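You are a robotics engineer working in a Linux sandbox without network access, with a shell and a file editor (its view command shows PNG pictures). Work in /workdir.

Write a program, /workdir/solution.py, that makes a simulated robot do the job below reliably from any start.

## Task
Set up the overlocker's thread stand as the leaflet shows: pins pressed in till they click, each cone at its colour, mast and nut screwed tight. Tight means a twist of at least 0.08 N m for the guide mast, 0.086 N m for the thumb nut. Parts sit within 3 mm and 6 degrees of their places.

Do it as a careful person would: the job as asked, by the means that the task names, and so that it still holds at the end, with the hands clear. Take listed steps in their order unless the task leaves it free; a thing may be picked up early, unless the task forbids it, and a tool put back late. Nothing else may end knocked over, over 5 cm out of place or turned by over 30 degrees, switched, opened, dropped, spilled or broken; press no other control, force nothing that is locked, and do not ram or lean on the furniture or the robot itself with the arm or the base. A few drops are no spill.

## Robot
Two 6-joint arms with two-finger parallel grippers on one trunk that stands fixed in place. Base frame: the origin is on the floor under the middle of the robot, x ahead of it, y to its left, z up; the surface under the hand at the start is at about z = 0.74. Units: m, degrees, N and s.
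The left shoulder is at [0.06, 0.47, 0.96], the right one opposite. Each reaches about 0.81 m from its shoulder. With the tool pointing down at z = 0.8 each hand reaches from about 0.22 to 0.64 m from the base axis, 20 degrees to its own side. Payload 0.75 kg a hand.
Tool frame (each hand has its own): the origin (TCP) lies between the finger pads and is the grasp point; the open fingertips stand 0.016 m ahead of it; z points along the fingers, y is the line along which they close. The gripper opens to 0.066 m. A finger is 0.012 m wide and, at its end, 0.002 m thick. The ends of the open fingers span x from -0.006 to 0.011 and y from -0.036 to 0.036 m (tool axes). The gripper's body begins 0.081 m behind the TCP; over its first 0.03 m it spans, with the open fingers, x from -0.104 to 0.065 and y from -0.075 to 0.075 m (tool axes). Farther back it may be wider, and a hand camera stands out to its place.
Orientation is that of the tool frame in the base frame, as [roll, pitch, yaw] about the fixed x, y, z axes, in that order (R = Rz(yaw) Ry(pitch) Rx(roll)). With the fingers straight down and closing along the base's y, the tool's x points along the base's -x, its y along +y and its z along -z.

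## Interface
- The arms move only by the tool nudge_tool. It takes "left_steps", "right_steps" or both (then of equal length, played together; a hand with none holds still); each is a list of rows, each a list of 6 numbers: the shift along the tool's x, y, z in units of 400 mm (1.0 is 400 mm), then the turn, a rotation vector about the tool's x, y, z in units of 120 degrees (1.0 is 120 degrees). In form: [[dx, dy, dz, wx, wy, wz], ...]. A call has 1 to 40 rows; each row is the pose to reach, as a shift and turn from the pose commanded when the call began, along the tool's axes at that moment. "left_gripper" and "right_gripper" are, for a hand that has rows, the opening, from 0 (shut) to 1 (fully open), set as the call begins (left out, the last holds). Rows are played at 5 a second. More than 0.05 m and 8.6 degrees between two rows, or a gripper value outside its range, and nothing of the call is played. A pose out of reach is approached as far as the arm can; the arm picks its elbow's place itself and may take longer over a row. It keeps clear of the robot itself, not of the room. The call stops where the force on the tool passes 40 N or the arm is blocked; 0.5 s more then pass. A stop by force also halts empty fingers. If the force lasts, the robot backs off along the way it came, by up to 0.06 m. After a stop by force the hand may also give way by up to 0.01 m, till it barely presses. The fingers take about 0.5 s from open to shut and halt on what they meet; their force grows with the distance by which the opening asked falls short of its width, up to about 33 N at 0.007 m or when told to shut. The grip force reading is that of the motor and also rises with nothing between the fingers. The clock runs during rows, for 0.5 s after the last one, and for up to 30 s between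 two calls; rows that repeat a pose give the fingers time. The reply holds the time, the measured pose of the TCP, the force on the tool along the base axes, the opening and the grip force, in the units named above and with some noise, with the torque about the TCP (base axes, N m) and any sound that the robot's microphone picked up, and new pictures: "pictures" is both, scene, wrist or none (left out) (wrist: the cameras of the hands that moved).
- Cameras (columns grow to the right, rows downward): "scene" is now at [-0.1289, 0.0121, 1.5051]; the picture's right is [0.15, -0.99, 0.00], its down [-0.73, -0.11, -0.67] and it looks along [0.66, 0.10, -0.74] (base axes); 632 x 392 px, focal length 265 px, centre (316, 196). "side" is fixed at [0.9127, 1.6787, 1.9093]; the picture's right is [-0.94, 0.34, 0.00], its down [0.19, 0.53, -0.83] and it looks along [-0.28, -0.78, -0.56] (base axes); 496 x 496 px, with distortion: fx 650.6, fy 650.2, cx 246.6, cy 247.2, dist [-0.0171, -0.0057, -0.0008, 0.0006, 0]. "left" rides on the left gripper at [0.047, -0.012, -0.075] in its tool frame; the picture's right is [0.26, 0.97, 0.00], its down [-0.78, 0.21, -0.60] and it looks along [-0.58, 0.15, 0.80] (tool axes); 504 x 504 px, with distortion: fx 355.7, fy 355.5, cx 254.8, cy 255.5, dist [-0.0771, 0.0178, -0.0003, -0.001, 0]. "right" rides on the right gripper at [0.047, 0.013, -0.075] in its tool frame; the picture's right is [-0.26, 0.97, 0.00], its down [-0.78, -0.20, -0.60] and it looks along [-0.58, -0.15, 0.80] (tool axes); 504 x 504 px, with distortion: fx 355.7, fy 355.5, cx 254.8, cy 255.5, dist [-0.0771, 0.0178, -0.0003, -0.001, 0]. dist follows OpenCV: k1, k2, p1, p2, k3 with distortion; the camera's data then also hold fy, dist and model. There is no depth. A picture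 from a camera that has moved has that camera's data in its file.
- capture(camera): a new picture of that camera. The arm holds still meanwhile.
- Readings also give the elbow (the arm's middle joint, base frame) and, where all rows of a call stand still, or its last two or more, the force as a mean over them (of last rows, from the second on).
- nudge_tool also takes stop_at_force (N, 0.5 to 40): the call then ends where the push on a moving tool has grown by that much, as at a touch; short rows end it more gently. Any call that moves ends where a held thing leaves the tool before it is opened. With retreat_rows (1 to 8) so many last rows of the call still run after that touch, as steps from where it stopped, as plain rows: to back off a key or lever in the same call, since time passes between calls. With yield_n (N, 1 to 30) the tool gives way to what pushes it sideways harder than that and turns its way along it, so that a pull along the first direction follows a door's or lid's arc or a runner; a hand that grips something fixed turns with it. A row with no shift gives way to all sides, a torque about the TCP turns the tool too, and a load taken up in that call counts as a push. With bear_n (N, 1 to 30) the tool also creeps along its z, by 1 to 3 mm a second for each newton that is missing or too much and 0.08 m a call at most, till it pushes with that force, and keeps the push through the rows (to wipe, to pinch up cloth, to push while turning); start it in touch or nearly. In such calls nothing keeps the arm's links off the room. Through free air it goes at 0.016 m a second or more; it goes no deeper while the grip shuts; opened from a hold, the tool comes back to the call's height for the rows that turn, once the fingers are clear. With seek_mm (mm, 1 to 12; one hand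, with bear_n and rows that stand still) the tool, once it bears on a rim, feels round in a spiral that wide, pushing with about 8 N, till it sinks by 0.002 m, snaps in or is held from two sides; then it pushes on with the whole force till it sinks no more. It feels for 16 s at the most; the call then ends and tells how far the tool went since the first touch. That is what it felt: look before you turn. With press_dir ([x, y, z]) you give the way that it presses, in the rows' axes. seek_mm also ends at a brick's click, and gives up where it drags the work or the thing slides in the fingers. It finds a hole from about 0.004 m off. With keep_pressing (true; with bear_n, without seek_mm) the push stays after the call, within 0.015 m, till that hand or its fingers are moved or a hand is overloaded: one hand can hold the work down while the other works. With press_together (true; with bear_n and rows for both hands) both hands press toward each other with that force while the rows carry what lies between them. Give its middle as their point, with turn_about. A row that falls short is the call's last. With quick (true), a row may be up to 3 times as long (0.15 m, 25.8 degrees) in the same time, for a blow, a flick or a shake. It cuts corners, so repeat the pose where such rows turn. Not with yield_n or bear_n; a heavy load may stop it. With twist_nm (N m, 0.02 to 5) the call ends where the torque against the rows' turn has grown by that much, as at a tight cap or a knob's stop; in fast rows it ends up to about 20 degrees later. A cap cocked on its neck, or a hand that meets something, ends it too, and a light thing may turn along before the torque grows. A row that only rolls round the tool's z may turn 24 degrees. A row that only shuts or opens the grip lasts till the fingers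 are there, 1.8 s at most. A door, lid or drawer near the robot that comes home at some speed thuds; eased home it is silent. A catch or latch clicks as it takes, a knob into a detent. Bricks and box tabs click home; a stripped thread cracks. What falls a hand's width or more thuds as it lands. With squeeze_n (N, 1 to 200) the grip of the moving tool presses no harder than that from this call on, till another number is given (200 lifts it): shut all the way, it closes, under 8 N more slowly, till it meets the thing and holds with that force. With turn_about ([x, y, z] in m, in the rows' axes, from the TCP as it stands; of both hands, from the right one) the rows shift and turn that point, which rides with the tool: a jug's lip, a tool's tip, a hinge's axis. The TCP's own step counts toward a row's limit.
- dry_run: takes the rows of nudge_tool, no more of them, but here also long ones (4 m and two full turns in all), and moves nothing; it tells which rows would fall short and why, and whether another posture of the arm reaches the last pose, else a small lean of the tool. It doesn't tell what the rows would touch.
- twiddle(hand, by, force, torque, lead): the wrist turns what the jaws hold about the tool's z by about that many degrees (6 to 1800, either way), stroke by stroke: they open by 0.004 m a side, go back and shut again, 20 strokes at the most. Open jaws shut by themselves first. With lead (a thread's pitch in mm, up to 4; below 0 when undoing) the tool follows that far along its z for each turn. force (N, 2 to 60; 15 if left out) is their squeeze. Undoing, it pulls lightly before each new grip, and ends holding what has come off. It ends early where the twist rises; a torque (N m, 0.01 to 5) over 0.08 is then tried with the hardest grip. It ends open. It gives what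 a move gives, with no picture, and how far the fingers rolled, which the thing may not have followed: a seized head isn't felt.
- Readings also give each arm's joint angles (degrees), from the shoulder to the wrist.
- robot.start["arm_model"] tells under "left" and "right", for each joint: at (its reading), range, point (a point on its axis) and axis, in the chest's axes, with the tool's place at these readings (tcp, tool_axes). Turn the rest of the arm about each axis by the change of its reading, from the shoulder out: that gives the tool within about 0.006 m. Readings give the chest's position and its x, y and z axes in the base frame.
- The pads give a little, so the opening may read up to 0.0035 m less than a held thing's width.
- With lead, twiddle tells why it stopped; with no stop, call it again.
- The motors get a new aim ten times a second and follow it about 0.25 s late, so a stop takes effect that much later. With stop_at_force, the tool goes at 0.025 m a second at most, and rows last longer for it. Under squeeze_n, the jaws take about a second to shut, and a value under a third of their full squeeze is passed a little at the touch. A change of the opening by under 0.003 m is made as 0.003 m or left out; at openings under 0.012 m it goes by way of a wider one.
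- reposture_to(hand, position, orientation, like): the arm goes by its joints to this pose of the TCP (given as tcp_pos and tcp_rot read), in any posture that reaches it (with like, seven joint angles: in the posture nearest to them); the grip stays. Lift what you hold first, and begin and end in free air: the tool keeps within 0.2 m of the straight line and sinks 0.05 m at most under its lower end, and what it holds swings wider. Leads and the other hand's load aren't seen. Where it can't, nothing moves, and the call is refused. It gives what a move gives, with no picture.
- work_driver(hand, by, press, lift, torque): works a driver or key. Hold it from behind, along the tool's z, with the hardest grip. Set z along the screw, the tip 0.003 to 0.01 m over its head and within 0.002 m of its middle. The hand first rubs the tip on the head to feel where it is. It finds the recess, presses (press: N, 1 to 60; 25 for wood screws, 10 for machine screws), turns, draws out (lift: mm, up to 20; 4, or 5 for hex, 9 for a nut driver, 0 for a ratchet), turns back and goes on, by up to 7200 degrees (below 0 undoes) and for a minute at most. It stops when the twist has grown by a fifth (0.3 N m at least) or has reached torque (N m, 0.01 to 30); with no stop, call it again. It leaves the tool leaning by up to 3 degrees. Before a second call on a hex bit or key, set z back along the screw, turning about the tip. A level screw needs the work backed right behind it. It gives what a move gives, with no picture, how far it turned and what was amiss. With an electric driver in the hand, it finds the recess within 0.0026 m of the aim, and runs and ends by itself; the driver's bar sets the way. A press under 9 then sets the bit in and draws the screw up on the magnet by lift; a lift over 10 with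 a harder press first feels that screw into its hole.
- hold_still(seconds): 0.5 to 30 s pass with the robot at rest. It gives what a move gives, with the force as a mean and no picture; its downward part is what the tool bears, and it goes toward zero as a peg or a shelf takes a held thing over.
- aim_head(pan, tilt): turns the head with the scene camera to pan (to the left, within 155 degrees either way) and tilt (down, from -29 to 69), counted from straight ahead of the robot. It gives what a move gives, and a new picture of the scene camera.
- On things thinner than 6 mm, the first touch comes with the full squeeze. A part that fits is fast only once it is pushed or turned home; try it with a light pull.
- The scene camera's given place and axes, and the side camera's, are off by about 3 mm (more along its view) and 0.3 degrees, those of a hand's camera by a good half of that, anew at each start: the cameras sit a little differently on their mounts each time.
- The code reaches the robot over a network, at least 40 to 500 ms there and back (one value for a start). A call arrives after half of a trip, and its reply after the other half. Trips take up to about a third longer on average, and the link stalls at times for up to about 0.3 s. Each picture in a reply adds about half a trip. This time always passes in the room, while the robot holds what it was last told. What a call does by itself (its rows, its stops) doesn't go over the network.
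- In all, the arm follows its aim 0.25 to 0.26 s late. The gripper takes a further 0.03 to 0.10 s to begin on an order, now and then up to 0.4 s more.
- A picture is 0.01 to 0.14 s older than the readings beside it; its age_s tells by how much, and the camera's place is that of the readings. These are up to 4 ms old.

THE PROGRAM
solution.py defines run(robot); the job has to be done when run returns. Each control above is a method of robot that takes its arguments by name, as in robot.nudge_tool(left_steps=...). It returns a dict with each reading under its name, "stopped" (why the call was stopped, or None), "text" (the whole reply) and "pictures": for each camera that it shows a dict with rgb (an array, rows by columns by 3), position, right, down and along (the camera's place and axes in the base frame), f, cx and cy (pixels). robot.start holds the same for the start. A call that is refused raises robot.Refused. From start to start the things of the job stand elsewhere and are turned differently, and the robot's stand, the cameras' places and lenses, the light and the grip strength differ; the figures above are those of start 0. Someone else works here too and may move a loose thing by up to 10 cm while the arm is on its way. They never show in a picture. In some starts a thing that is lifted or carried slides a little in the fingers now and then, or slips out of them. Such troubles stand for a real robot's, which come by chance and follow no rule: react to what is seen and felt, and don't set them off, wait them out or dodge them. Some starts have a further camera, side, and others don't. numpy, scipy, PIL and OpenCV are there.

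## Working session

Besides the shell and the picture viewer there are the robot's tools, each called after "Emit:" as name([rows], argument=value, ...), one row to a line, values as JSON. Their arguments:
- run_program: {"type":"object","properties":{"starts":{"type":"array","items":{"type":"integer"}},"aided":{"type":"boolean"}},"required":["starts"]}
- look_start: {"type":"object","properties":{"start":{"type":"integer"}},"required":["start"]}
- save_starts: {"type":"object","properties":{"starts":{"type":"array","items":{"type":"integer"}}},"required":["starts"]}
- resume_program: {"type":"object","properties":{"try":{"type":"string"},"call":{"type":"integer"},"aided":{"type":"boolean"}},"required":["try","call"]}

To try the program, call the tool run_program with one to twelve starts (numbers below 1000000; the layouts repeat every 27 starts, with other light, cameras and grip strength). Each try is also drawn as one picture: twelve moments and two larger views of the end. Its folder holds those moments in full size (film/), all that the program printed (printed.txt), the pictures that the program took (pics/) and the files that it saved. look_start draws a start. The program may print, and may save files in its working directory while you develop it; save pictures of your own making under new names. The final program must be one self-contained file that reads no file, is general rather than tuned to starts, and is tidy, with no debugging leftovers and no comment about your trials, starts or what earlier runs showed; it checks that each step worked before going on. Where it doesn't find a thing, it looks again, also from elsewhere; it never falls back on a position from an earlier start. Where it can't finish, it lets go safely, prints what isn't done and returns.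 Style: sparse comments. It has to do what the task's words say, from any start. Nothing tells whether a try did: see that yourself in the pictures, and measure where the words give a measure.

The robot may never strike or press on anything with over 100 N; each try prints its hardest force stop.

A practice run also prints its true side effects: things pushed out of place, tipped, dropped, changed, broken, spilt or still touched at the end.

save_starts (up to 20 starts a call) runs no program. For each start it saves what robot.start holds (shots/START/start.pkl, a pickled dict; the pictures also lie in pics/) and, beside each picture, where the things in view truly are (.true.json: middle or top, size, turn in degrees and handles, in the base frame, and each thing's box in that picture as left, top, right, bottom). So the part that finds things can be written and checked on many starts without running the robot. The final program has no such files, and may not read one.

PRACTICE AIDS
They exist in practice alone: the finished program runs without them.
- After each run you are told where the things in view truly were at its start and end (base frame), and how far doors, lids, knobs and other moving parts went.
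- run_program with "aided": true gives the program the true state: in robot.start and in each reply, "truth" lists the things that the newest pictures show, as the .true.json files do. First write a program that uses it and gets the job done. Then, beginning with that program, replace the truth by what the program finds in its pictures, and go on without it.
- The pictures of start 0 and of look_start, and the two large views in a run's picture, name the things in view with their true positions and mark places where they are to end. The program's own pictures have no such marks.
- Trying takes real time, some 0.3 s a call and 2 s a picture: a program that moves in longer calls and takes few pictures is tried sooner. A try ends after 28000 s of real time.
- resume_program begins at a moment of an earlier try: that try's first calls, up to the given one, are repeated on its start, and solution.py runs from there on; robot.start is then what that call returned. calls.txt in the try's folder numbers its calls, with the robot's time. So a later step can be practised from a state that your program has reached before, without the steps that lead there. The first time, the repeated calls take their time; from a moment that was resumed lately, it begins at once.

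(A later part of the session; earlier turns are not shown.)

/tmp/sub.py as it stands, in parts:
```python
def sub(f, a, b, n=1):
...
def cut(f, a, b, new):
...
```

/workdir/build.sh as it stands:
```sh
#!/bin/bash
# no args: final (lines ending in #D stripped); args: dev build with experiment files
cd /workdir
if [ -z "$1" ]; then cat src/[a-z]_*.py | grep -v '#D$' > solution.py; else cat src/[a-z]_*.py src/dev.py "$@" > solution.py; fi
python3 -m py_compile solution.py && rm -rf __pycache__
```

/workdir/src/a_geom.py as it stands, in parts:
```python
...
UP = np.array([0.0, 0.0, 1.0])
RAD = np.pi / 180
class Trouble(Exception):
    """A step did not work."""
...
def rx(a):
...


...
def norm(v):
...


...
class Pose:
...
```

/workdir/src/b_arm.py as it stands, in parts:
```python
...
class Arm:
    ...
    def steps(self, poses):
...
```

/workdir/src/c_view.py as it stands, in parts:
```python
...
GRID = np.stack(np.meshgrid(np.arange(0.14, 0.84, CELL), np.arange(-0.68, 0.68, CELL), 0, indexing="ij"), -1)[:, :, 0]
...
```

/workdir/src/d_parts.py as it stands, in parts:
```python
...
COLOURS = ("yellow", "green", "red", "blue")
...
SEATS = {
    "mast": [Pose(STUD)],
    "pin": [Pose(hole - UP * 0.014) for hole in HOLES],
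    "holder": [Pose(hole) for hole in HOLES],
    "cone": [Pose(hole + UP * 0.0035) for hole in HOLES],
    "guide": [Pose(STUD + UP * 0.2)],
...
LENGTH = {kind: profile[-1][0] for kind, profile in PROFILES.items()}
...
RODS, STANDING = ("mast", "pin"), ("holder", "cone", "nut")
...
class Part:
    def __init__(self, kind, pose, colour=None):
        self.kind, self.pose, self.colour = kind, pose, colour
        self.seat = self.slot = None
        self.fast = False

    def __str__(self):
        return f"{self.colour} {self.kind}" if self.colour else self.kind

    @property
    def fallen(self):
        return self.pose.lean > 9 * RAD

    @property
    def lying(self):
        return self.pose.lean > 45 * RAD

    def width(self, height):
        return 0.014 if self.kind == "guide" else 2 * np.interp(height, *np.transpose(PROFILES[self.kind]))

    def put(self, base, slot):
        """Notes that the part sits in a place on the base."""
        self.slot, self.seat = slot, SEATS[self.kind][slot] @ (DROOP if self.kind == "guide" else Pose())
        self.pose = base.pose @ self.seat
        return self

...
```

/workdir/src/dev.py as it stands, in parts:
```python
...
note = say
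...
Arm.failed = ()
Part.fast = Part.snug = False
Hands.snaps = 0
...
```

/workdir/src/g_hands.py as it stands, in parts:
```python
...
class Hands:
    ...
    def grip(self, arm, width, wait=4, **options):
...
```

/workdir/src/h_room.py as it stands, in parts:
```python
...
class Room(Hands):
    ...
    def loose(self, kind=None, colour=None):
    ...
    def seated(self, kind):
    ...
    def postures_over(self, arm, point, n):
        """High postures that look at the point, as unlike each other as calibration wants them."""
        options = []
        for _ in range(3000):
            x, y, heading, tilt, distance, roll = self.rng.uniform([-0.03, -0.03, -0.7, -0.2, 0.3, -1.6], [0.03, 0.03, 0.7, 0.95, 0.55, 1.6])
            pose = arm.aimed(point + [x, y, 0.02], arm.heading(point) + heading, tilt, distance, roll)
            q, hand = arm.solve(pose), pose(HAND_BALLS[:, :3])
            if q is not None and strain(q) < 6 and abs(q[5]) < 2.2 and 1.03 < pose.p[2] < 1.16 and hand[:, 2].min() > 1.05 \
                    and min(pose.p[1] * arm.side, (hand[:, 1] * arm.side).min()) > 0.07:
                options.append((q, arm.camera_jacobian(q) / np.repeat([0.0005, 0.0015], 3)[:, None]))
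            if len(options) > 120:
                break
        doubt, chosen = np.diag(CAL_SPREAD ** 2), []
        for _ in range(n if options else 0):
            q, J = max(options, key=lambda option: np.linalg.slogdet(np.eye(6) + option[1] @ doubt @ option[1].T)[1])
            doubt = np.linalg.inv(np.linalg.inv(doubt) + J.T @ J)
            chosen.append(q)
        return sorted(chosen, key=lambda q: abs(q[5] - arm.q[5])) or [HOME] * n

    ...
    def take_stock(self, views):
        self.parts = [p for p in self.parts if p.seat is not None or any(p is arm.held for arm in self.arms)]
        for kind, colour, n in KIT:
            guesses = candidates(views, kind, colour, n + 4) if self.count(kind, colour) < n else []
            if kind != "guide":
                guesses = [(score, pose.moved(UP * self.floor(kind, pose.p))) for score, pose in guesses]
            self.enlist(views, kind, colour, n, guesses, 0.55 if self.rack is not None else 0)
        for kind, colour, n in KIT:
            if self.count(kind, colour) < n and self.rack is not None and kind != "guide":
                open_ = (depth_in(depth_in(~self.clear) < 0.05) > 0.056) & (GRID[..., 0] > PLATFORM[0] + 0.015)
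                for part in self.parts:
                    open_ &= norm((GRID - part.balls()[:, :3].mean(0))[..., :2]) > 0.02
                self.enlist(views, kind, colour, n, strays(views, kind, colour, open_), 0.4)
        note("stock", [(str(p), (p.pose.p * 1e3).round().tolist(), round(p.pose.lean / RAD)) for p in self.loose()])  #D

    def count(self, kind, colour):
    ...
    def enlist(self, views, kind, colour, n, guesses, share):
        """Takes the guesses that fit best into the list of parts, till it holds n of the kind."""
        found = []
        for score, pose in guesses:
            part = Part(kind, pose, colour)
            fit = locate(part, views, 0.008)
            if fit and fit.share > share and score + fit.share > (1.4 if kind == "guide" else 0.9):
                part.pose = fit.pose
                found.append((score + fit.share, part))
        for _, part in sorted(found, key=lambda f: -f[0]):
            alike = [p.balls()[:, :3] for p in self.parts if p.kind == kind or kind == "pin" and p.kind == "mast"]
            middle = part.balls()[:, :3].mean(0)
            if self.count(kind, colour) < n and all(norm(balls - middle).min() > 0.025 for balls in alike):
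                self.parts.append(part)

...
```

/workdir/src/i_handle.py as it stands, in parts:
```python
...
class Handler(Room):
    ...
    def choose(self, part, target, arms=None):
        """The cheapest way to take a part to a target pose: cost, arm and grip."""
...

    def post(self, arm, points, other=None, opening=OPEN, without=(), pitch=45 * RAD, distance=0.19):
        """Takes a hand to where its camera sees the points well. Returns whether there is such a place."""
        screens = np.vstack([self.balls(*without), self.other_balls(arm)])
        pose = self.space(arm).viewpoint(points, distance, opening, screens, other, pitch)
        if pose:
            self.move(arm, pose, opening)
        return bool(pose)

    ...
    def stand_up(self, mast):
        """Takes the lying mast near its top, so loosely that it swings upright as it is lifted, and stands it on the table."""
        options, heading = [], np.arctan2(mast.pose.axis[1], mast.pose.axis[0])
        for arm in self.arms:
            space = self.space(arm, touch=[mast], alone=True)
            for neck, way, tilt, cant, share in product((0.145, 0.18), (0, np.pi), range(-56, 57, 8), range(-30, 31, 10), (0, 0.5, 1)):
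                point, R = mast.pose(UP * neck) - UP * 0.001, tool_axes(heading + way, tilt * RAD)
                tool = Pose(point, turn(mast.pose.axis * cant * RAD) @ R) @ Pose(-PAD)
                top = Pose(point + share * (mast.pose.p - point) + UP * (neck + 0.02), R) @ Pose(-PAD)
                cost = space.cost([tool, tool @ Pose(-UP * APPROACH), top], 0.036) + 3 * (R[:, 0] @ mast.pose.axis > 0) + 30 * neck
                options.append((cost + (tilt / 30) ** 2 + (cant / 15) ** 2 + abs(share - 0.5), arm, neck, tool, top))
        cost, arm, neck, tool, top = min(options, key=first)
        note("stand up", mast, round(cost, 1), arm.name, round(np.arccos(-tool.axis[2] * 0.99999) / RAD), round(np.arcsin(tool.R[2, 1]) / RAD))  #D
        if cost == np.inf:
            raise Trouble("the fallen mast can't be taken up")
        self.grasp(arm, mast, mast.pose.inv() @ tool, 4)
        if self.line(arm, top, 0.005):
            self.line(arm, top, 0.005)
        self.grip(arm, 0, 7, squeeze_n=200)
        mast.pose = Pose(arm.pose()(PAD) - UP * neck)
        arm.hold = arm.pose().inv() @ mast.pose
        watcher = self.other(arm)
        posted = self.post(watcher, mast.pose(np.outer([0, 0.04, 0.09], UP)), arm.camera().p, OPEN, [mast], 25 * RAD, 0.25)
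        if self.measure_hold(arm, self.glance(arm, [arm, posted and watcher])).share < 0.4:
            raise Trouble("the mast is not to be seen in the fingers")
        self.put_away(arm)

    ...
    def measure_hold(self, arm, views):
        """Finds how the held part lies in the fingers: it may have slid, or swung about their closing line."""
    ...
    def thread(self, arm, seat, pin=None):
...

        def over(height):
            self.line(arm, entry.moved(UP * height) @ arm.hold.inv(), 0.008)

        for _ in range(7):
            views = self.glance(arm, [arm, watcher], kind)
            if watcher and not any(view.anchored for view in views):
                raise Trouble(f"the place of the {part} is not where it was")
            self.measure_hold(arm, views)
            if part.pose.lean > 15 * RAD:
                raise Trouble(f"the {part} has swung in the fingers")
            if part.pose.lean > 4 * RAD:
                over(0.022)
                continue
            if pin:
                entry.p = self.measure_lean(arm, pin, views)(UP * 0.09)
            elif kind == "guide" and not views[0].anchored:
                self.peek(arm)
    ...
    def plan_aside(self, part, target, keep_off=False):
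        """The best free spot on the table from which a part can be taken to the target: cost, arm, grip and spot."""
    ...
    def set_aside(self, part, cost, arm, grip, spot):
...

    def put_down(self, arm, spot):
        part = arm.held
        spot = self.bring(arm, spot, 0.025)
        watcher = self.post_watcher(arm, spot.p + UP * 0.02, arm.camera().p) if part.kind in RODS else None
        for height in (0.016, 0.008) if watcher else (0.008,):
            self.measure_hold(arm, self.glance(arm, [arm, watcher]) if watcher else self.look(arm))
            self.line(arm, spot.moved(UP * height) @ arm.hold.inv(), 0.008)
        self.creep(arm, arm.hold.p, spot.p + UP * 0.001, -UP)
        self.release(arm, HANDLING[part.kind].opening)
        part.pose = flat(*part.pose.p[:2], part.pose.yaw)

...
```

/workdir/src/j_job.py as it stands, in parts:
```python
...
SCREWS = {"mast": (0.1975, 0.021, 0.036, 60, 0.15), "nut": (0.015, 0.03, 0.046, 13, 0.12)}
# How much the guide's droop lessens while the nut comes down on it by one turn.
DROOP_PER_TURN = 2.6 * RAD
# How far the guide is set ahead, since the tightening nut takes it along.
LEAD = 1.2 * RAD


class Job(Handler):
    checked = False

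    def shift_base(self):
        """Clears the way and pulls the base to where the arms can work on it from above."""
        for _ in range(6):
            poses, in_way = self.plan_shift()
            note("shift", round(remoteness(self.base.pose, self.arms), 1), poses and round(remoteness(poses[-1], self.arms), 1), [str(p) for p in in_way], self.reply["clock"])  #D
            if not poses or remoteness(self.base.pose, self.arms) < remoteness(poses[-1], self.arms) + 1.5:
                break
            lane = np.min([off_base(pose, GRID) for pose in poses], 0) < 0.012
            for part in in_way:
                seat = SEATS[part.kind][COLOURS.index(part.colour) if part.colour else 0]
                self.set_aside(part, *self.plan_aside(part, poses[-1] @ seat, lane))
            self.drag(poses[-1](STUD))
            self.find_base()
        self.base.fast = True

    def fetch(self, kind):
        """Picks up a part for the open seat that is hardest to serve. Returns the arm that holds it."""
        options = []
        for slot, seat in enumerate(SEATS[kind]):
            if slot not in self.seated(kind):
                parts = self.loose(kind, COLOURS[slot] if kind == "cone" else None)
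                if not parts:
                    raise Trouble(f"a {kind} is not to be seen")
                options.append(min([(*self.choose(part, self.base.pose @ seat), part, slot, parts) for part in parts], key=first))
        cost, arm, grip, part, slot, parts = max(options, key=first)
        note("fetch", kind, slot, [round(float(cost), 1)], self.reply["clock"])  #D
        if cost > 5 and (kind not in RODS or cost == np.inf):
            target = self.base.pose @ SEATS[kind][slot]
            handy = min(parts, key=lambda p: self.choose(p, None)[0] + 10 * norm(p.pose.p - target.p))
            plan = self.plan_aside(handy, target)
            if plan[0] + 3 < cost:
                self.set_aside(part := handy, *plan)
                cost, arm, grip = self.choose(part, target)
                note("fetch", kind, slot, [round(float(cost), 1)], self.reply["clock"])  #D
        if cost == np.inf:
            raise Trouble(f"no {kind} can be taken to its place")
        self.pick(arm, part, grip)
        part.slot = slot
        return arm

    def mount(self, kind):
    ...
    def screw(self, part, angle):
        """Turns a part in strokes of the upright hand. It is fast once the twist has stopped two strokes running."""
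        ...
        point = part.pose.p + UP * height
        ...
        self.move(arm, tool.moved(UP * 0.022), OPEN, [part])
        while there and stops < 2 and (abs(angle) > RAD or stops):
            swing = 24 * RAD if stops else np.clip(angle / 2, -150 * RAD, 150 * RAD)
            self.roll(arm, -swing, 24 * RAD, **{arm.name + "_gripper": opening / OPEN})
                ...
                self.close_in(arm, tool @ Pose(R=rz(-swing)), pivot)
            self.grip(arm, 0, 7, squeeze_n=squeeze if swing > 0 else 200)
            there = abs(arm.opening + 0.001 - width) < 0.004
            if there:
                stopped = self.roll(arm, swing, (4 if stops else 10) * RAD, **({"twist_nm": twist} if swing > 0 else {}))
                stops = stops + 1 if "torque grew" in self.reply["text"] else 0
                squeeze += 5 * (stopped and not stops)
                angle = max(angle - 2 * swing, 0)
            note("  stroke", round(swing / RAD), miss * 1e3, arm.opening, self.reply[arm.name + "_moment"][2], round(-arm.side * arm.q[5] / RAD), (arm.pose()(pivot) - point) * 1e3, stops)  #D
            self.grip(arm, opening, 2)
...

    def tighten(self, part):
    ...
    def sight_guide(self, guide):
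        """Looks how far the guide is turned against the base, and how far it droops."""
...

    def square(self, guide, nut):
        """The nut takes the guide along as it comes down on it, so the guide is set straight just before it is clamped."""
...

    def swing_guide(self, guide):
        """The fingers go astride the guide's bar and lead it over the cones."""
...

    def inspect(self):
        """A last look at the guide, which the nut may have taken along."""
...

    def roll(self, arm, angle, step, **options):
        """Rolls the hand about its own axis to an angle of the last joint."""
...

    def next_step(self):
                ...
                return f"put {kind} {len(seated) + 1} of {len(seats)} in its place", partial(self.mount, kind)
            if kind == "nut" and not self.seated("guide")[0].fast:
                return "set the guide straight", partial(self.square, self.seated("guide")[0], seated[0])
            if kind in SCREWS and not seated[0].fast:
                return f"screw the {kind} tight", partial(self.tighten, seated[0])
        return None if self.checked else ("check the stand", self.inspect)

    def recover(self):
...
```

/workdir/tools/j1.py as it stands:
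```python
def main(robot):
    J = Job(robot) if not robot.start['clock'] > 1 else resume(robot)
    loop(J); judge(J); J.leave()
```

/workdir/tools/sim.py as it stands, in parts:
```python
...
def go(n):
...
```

```bash
cd /workdir && cp -r src bak/src_058b && cat tools/sub.py && cat > /tmp/ed1.py <<'E'
import sys; sys.path.insert(0,'tools')
from sub import *
J='src/j_job.py'; I='src/i_handle.py'; D='src/d_parts.py'
sub(D,'''        self.fast = False

    def __str__''','''        self.fast, self.turns = False, 0

    def __str__''')
sub(D,'''    def width(self, height):''','''    @property
    def middle(self):
        return self.balls()[:, :3].mean(0)

    def target(self, base):
        """A pose on the base that the part is meant for."""
        return base @ SEATS[self.kind][COLOURS.index(self.colour) if self.colour else 0]

    def width(self, height):''')
sub(J,'''                seat = SEATS[part.kind][COLOURS.index(part.colour) if part.colour else 0]
                self.set_aside(part, *self.plan_aside(part, poses[-1] @ seat, lane))''','''                self.set_aside(part, *self.plan_aside(part, part.target(poses[-1]), lane))''')
sub(J,'''        options = []
        for slot, seat in enumerate(SEATS[kind]):''','''        options = []
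        for pin in self.loose("pin"):
            if kind == "pin" and pin.lying:
                self.choose_end(pin)
        for slot, seat in enumerate(SEATS[kind]):''')
sub(J,'''                note("fetch", kind, slot, [round(float(cost), 1)], self.reply["clock"])  #D
        if cost == np.inf:
            raise Trouble(f"no {kind} can be taken to its place")''','''                note("fetch", kind, slot, [round(float(cost), 1)], self.reply["clock"])  #D
            if cost == np.inf:
                self.make_room(handy)
                raise Trouble(f"no {kind} can be taken to its place")''')
sub(I,'''    def post(self, arm, points,''','''    def choose_end(self, pin):
        """A pin is alike at both ends, so one that lies may be stood up either way."""
        cost, pose = self.choose(pin, None)[0], pin.pose
        pin.pose = pose @ Pose(UP * LENGTH["pin"], rx(np.pi))
        if cost < self.choose(pin, None)[0] + 2:
            pin.pose = pose

    def post(self, arm, points,''')
sub(I,'''        if cost == np.inf:
            raise Trouble("the fallen mast can't be taken up")''','''        if cost == np.inf:
            self.make_room(mast)
            raise Trouble("the fallen mast can't be taken up")''')
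sub(I,'''    def put_down(self, arm, spot):''','''    def make_room(self, part):
        """Sets aside the nearest neighbour, since it may keep the hand from the part."""
        balls, round_it = part.balls()[:, :3], norm((GRID - part.middle)[..., :2]) < 0.22
        near = [(norm(p.balls()[:, None, :3] - balls).min(), p) for p in self.loose() if p is not part and p.kind not in RODS]
        for gap, other in sorted(near, key=first):
            if gap < 0.12 and (plan := self.plan_aside(other, other.target(self.base.pose), round_it))[0] < np.inf:
                return self.set_aside(other, *plan)

    def put_down(self, arm, spot):''')
sub(I,'''            self.measure_hold(arm, views)
            if part.pose.lean > 15 * RAD:''','''            if self.measure_hold(arm, views).share < 0.25:
                part.slot = None
                raise Trouble(f"the {part} is not to be seen in the fingers")
            if part.pose.lean > 15 * RAD:''')
H='src/h_room.py'
sub(H,'norm((GRID - part.balls()[:, :3].mean(0))[..., :2]) > 0.02','norm((GRID - part.middle)[..., :2]) > 0.02')
sub(H,'''            middle = part.balls()[:, :3].mean(0)
            if self.count(kind, colour) < n and all(norm(balls - middle).min() > 0.025 for balls in alike):''','''            if self.count(kind, colour) < n and all(norm(balls - part.middle).min() > 0.025 for balls in alike):''')
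# screwing
sub(J,'LEAD = 1.2 * RAD','LEAD = 1.8 * RAD')
sub(J,'''class Job(Handler):
    checked = False

''','''class Job(Handler):
    """Takes the leaflet's steps."""

''')
sub(J,'''            self.grip(arm, 0, 7, squeeze_n=squeeze if swing > 0 else 200)
''','''            self.grip(arm, 0, 7, squeeze_n=squeeze + 4 * np.clip(part.turns - TURNS, 0, 5))
''')
sub(J,'''                stopped = self.roll(arm, swing, (4 if stops else 10) * RAD, **({"twist_nm": twist} if swing > 0 else {}))
                stops = stops + 1 if "torque grew" in self.reply["text"] else 0
                squeeze += 5 * (stopped and not stops)
                angle = max(angle - 2 * swing, 0)
''','''                self.roll(arm, swing, (4 if stops else 10) * RAD, twist_nm=twist)
                stops = stops + 1 if "torque grew" in self.reply["text"] else 0
                angle, part.turns = angle - 2 * swing, part.turns + swing / np.pi
''')
sub(J,'''(abs(angle) > RAD or stops):
            swing = 24 * RAD if stops else np.clip(angle / 2, -150 * RAD, 150 * RAD)''','''(angle > RAD or stops):
            swing = 24 * RAD if stops else min(angle / 2, 150 * RAD)''')
sub(J,'''# How much the guide's droop''','''# After so many turns a part should be tight, so the fingers may be slipping and grip harder.
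TURNS = 7
# How much the guide's droop''')
cut(J,'    def square(self, guide, nut):','    def swing_guide(self, guide):','''    def clamp(self, guide, nut):
        """Screws the nut down bit by bit. It takes the guide along as it meets it, so the guide is set straight in between."""
        swung = False
        for _ in range(32):
            askew, droop = self.sight_guide(guide)
            if nut.fast:
                if abs(askew) > 6 * RAD:
                    print("Not done: the guide is clamped askew.")
                guide.fast = True
                return
            if swung := abs(askew - LEAD) > (10 if droop > 3.5 * RAD else 4 if swung else 1.8) * RAD:
                self.swing_guide(guide)
            else:
                self.screw(nut, 2 * np.pi * np.clip(droop / DROOP_PER_TURN - 1, 0.55, 1.3))
        raise Trouble("the nut does not get tight")

''')
cut(J,'    def inspect(self):','    def roll(self','')
sub(J,'''            if kind == "nut" and not self.seated("guide")[0].fast:
                return "set the guide straight", partial(self.square, self.seated("guide")[0], seated[0])
            if kind in SCREWS and not seated[0].fast:
                return f"screw the {kind} tight", partial(self.tighten, seated[0])
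        return None if self.checked else ("check the stand", self.inspect)
''','''            if kind == "mast" and not seated[0].fast:
                return "screw the mast tight", partial(self.tighten, seated[0])
            if kind == "nut" and not (guide := self.seated("guide")[0]).fast:
                return "screw the nut tight", partial(self.clamp, guide, seated[0])
        return None
''')
E
python3 /tmp/ed1.py && ./build.sh && python3 tools/unused.py; sed -n '/def screw/,/def sight_guide/p' src/j_job.py
```

```text
def sub(f, a, b, n=1):
    f = '/workdir/' + f; s = open(f).read()
    assert s.count(a) >= 1, (f, a[:70])
    open(f, 'w').write(s.replace(a, b, n))
def cut(f, a, b, new):
    f = '/workdir/' + f; s = open(f).read(); i = s.index(a); j = s.index(b, i) if b else len(s)
    open(f, 'w').write(s[:i] + new + s[j:])
unused run
attrs never read set()
locals base_rim {'eye'}
locals base_model {'eye'}
longest line 147 lines >140: 10
    def screw(self, part, angle):
        """Turns a part in strokes of the upright hand. It is fast once the twist has stopped two strokes running."""
        height, width, opening, squeeze, twist = SCREWS[part.kind]
        point = part.pose.p + UP * height
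        arm = min(self.arms, key=lambda a: norm((point - a.shoulder)[:2]))
        tilt = np.clip((norm((point - arm.shoulder)[:2]) - 0.495) / WRIST, 0, 8 * RAD)
        tool = Pose(point, tool_axes(arm.heading(point), tilt)) @ Pose(-PAD * [0, 1, 1])
        pivot, stops, there = PAD * [0, 1, 1], 0, True
        self.go_home(self.other(arm))
        self.move(arm, tool.moved(UP * 0.022), OPEN, [part])
        while there and stops < 2 and (angle > RAD or stops):
            swing = 24 * RAD if stops else min(angle / 2, 150 * RAD)
            self.roll(arm, -swing, 24 * RAD, **{arm.name + "_gripper": opening / OPEN})
            miss = arm.pose()(pivot) - point
            if norm(miss[:2]) > 0.002 or not -0.006 < miss[2] < 0.002:
                self.close_in(arm, tool @ Pose(R=rz(-swing)), pivot)
            self.grip(arm, 0, 7, squeeze_n=squeeze + 4 * np.clip(part.turns - TURNS, 0, 5))
            there = abs(arm.opening + 0.001 - width) < 0.004
            if there:
                self.roll(arm, swing, (4 if stops else 10) * RAD, twist_nm=twist)
                stops = stops + 1 if "torque grew" in self.reply["text"] else 0
                angle, part.turns = angle - 2 * swing, part.turns + swing / np.pi
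            note("  stroke", round(swing / RAD), miss * 1e3, arm.opening, self.reply[arm.name + "_moment"][2], round(-arm.side * arm.q[5] / RAD), (arm.pose()(pivot) - point) * 1e3, stops)  #D
            self.grip(arm, opening, 2)
            stops and self.look(arm) and note("    ", against(self, part, part.pose), [(t["name"][-4:], t["yaw"], t["tilt"]) for t in self.robot.truth if t["name"] in ("guide mast", "thumb nut", "thread guide")])  #D
        part.fast = stops == 2
        self.line(arm, arm.pose().moved(UP * 0.02))
        self.grip(arm, OPEN, 1)
        if not there:
            raise Trouble(f"the {part} is not on its thread")

    def tighten(self, part):
        self.screw(part, 16 * np.pi)
        if not part.fast:
            raise Trouble(f"the {part} does not get tight")

    def sight_guide(self, guide):
```

```bash
cd /workdir && sed -i 's/^Part.fast = Part.snug = False/Part.fast = False; Part.turns = 0/' src/dev.py && cat tools/j0.py tools/j3.py && cat tools/simall.sh && sed -n 1,60p tools/sim.py
```

```text
def main(robot):
    J = Job(robot)
    for arm in J.arms: J.regain_aim(arm, SURVEY[0])
    for k in range(2):
        v = J.look(*J.arms); say(len(v), J.reply['clock'], [(x.pose.p - J.reply['pictures'][x.arm.name]['position']) * 1e3 for x in v])
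        v = J.look(J.left); say(list(J.reply['pictures']), J.reply['clock'])
    a = J.left; P = Pose((0.45, 0.15, 0.95), tool_axes(a.heading([0.45, 0.15]), 35 * RAD))
    J.follow({a: a.sweep(a.solve(P.moved(UP * 0.03)))})
    for fine in (False, True):
        J.follow({a: a.line(P.moved(UP * 0.022), 0.008)}); J.look(a); J.follow({a: a.line(P.moved(UP * 0.012), 0.008)})
        say(J.creep(a, PAD, P(PAD), -UP, 0.004 * fine, fine), J.reply['clock'])
import faulthandler
def main(robot):
    faulthandler.dump_traceback_later(100, repeat=True, file=open('fault.txt', 'w')); faulthandler.enable(file=open('crash.txt', 'w'))
    J = Job(robot); t = time.time()
    loop(J, until=lambda w: 'find' not in w); say(time.time() - t)
export OMP_NUM_THREADS=1 OPENBLAS_NUM_THREADS=1; cd /workdir
python3 tools/sim.py 0 1 2 3 4 5 6 7 8 9 10 11 12 13 > /tmp/s1.txt 2>&1 &
python3 tools/sim.py 14 15 16 17 18 19 20 21 22 23 24 25 26 > /tmp/s2.txt 2>&1; wait; cat /tmp/s1.txt /tmp/s2.txt
"""kinematic dry run of the whole job: sim.py layouts.."""
import sys; sys.path.insert(0,'/workdir/tools')
from rooms import *
class F:
    def __init__(s,p): s.pose=p; s.share=1; s.count=99
LOG=[]
def nt(*a):
    if a[0] in('fetch','aside','drag','shift','swing'): LOG.append(a)
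off.note=nt; off.keep=lambda *a:None; off.against=lambda *a:''; off.locate=lambda part,*a,**k:F(part.pose)
off.Part.has_colour=lambda *a:True; off.share_of=lambda *a:1
_shown=off.shown; off.shown=lambda v,p:True
off.Arm.lag=lambda s,q,w:np.zeros(6); off.Arm.give=lambda s,q,f:np.zeros(6)
class Dry(Job):
    def upd(s):
        for a in s.arms:
            if a.held: a.held.pose=a.pose()@a.hold
    def play(s,commands,**o):
        for a,c in commands.items():
            a.q=c[-1].copy(); s.reply['clock']+=len(c)*.2+.7
            if a.name+'_gripper' in o: a.opening=o[a.name+'_gripper']*OPEN
            s.maxq=max(s.maxq,max(q[2] for q in c))
        s.upd()
    def follow(s,paths,learn=True,rest=3,**o): return s.play(paths,**o)
    def shift(s,arm,by,rows=2):
        q=arm.solve(arm.pose().moved(by),arm.q)
        if q is None: raise Trouble('reach in shift')
        s.play({arm:[q]})
    def grip(s,arm,width,wait=4,**o): arm.opening=width or s.width
    def look(s,*arms): return [types.SimpleNamespace(arm=a) for a in arms]
    def creep(s,arm,point,goal,way,beyond=0,fine=False): s.shift(arm,goal+way*beyond-arm.pose()(point)); return beyond
    def sitting(s,part,views): return F(part.pose)
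    def anchor(s,view,arm,kind):
        eye=view.arm
        v=types.SimpleNamespace(anchored=not(eye is arm and kind in('mast','guide')),pose=eye.camera()); v.without=lambda *a:v; return v
    def post_watcher(s,arm,point,across):
        w=super().post_watcher(arm,point,across)
        if not w: s.blind.append(arm.held.kind)
        else: LOG.append(('w',round(np.arccos(level(point-across)@level(point-w.camera().p))/RAD),round(norm(point-w.camera().p)*100)))
        return w
    def measure_hold(s,arm,*a): return F(arm.held.pose)
    def measure_lean(s,arm,pin,views): return pin.pose
    def base_in_place(s,v): return True
    def find_base(s): s.rise()
    def grasp(s,arm,part,grip,sq): s.width=part.width(grip(PAD)[2]); LOG.append(('pick',arm.name[0],round(np.arccos(-grip.axis[2]*.9999)/RAD))); super().grasp(arm,part,grip,sq)
    def drag(s,g): s.width=.006; super().drag(g)
    def press(s,*a): return True
    def haul(s,arm,shift): s.play({arm:[arm.solve(arm.pose().moved(shift),arm.q)]})
    def roll(s,arm,angle,step,**o): arm.q[5]=-arm.side*angle; s.reply['text']='snap torque grew'; return True
def go(n):
    J=room(n); J.__class__=Dry; J.reply={'clock':0,'text':'snap','stopped':None,'left_moment':[0,0,1],'right_moment':[0,0,1],'left_grasp_force':0,'right_grasp_force':0}; J.maxq=0; J.blind=[]; J.aside=False
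    class Rb: truth=[]
    J.robot=Rb
    for a in J.arms: a.opening=OPEN; a.held=None
    LOG.clear(); err=''; t=time.time()
    try: whole(J)
    except Trouble as e: err='!! '+str(e)+' @'+'/'.join(f.name for f in traceback.extract_tb(e.__traceback__)[2:])
    out=[]
    for l in LOG:
        if l[0]=='fetch': out.append(f'{l[1][0]}{min(l[3]):.0f}')
        elif l[0]=='pick': out[-1]+=f'{l[1]}{l[2]}'
```

```bash
cd /workdir && sed -n 60,90p tools/sim.py; grep -n "def whole" -A14 tools/*.py | head -30; ./build.sh tools/j0.py
```

```text
        elif l[0]=='pick': out[-1]+=f'{l[1]}{l[2]}'
        elif l[0]=='w': out[-1]+=f'/{l[1]}' if out[-1][0] in 'mpgn' or not 50<l[1]<130 else ''
        elif l[0]=='swing': out.append(f'S{l[1]:.0f}{l[2][0]}{l[4]}')
        elif l[0]=='aside': out.append(f'A{l[1].kind[0]}{l[2]:.0f}')
        elif l[0]=='drag': out.append(f'D{l[1]:.0f}{l[2] and l[2][0]}{norm(l[3] if l[3] is not None else [0])*100:.0f}cm')
    P=J.base.pose
    print(n,'%.2f/%.2f'%tuple(norm((P(STUD)-a.shoulder)[:2]) for a in J.arms),' '.join(out),J.blind or '',err,'%.0fs'%(time.time()-t),flush=True)
    return J
def whole(J):
    J.shift_base()
    for kind,seats in SEATS.items():
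        for _ in seats: J.mount(kind)
        if kind in SCREWS: J.width=SCREWS[kind][1]; J.tighten(J.seated(kind)[0])
    g=J.seated('guide')[0]; g.seat=SEATS['guide'][0]@Pose(R=rz(-.55)); J.set_base(J.base.pose)
    pts=g.pose([[x, BAR, GUIDE_TOP] for x in (-0.03, 0, 0.03)]); arm=min(J.arms,key=lambda arm: norm(arm.shoulder - g.pose.p)); J.go_home(J.other(arm))
    if not J.post(arm, pts, None, OPEN, [p for p in J.parts if p.kind in ("guide", "nut", "mast")], 55 * RAD, 0.24): J.blind.append('look')
    J.swing_guide(g)
    J.rise()
if __name__=='__main__':
    for n in sys.argv[1:]: go(int(n))
tools/sim.py:68:def whole(J):
tools/sim.py-69-    J.shift_base()
tools/sim.py-70-    for kind,seats in SEATS.items():
tools/sim.py-71-        for _ in seats: J.mount(kind)
tools/sim.py-72-        if kind in SCREWS: J.width=SCREWS[kind][1]; J.tighten(J.seated(kind)[0])
tools/sim.py-73-    g=J.seated('guide')[0]; g.seat=SEATS['guide'][0]@Pose(R=rz(-.55)); J.set_base(J.base.pose)
tools/sim.py-74-    pts=g.pose([[x, BAR, GUIDE_TOP] for x in (-0.03, 0, 0.03)]); arm=min(J.arms,key=lambda arm: norm(arm.shoulder - g.pose.p)); J.go_home(J.other(arm))
tools/sim.py-75-    if not J.post(arm, pts, None, OPEN, [p for p in J.parts if p.kind in ("guide", "nut", "mast")], 55 * RAD, 0.24): J.blind.append('look')
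tools/sim.py-76-    J.swing_guide(g)
tools/sim.py-77-    J.rise()
tools/sim.py-78-if __name__=='__main__':
tools/sim.py-79-    for n in sys.argv[1:]: go(int(n))
--
tools/simlie.py:29:def whole(J):
tools/simlie.py-30-    rng=np.random.default_rng(int(J.base.pose.p[0]*1e4)); J.shift_base()
tools/simlie.py-31-    for kind in('mast','pin','holder','cone'):
tools/simlie.py-32-        if kind in KINDS: print('  ',kind,' | '.join(trial(J,kind,rng) for _ in range(3)),flush=True)
tools/simlie.py-33-        for s in range(len(SEATS[kind])):
tools/simlie.py-34-            J.loose(kind,COLOURS[s] if kind=='cone' else None)[0].put(J.base,s) if kind!='cone' else None
tools/simlie.py-35-    LOG.clear()
tools/simlie.py-36-sim.whole=whole; KINDS=os.environ.get('K','cone').split()
tools/simlie.py-37-for n in sys.argv[1:]: sim.go(int(n))
```

Emit:
run_program(starts=[76], aided=true)

```text
start 76: the program ran to its end; ended at 62 s after 32 calls; force stops 0; side effects: none; picture: runs/059_start76/film.png
truly, at the start (base frame, m): stand base middle [0.365, 0.005, 0.756], turned -88.0 degrees; cone holder middle [0.556, 0.221, 0.757], turned -99.0 degrees; overlock cone middle [0.494, -0.342, 0.792], turned -118.0 degrees; cone holder middle [0.563, -0.005, 0.757], turned -84.0 degrees; overlock cone middle [0.377, -0.247, 0.792], turned 140.0 degrees; cone holder middle [0.55, 0.112, 0.757], turned 162.0 degrees; overlock cone middle [0.364, -0.383, 0.792], turned 111.0 degrees; cone holder middle [0.244, -0.283, 0.757], turned 168.0 degrees; overlock cone middle [0.475, -0.212, 0.792], turned 20.0 degrees; thread guide middle [0.289, 0.314, 0.754], turned 79.0 degrees; spool pin middle [0.45, 0.428, 0.791], turned -90.0 degrees; spool pin middle [0.45, 0.388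, 0.791], turned -90.0 degrees; spool pin middle [0.45, 0.348, 0.791], turned -90.0 degrees; spool pin middle [0.45, 0.308, 0.791], turned -90.0 degrees; guide mast middle [0.45, 0.26, 0.858], turned -90.0 degrees; thumb nut middle [0.224, -0.192, 0.75], turned 148.0 degrees
truly, at the end (base frame, m): stand base middle [0.365, 0.005, 0.756], turned -88.0 degrees; cone holder middle [0.556, 0.221, 0.757], turned -99.0 degrees; overlock cone middle [0.494, -0.342, 0.792], turned -118.0 degrees; cone holder middle [0.563, -0.005, 0.757], turned -84.0 degrees; overlock cone middle [0.377, -0.247, 0.792], turned 140.0 degrees; cone holder middle [0.55, 0.112, 0.757], turned 162.0 degrees; overlock cone middle [0.364, -0.383, 0.792], turned 111.0 degrees; cone holder middle [0.244, -0.283, 0.757], turned 168.0 degrees; overlock cone middle [0.475, -0.212, 0.792], turned 20.0 degrees; thread guide middle [0.289, 0.314, 0.754], turned 79.0 degrees; spool pin middle [0.45, 0.428, 0.791], turned -90.0 degrees; spool pin middle [0.45, 0.388, 0.791], turned -90.0 degrees; spool pin middle [0.45, 0.348, 0.791], turned -90.0 degrees; spool pin middle [0.45, 0.308, 0.791], turned -90.0 degrees; guide mast middle [0.45, 0.26, 0.858], turned -90.0 degrees; thumb nut middle [0.224, -0.192, 0.75], turned 148.0 degrees
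```

```bash
cd /workdir && cat > /tmp/dry2.py <<'E'
import sys; sys.path.insert(0,'/workdir/tools')
import sim
from sim import *
def whole(J):
    J.shift_base()
    J.mount('mast'); J.width=SCREWS['mast'][1]; J.tighten(J.seated('mast')[0])
    pin=J.loose('pin')[0]; c=J.loose('holder')[0]
    pin.pose=Pose(c.pose.p+[0.045,-0.04,0.004],rx(-np.pi/2))
    print('before',J.choose(pin,None)[0]); J.choose_end(pin); print('end',pin.pose.axis,J.choose(pin,None)[0])
    J.make_room(pin); print('room',c.pose.p-pin.pose.p,J.choose(pin,None)[0]); J.make_room(pin); print(J.choose(pin,None)[0])
    J.mount('pin')
    g=J.loose('guide')[0].put(J.base,0); n=J.loose('nut')[0].put(J.base,0)
    seq=iter([(0,6),(0,6),(-25,3),(1,3),(-1,2),(-1,1),(0,0),(0,0),(0,0),(0,0)])
    J.sight_guide=lambda g:np.array(next(seq))*RAD
    J.width=SCREWS['nut'][1]
    def roll(arm,angle,step,**o): arm.q[5]=-arm.side*angle; J.reply['text']='torque grew' if n.turns>3.5 else ''
    J.roll=roll
    J.clamp(g,n); print('clamped',n.turns,n.fast,g.fast)
sim.whole=whole
go(22)
E
python3 /tmp/dry2.py && ./build.sh tools/j1.py
```

```text
before inf
end [ 0. -1.  0.] inf
room [-0.06  0.41 -0.  ] inf
inf
clamped 4.383333333333334 True True
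22 0.58/0.50 An3r25 D1r10cm m1l35/90/90 Ah0l15 Ah0l15 p1l15/94 S1r1 S1r1   27s
```

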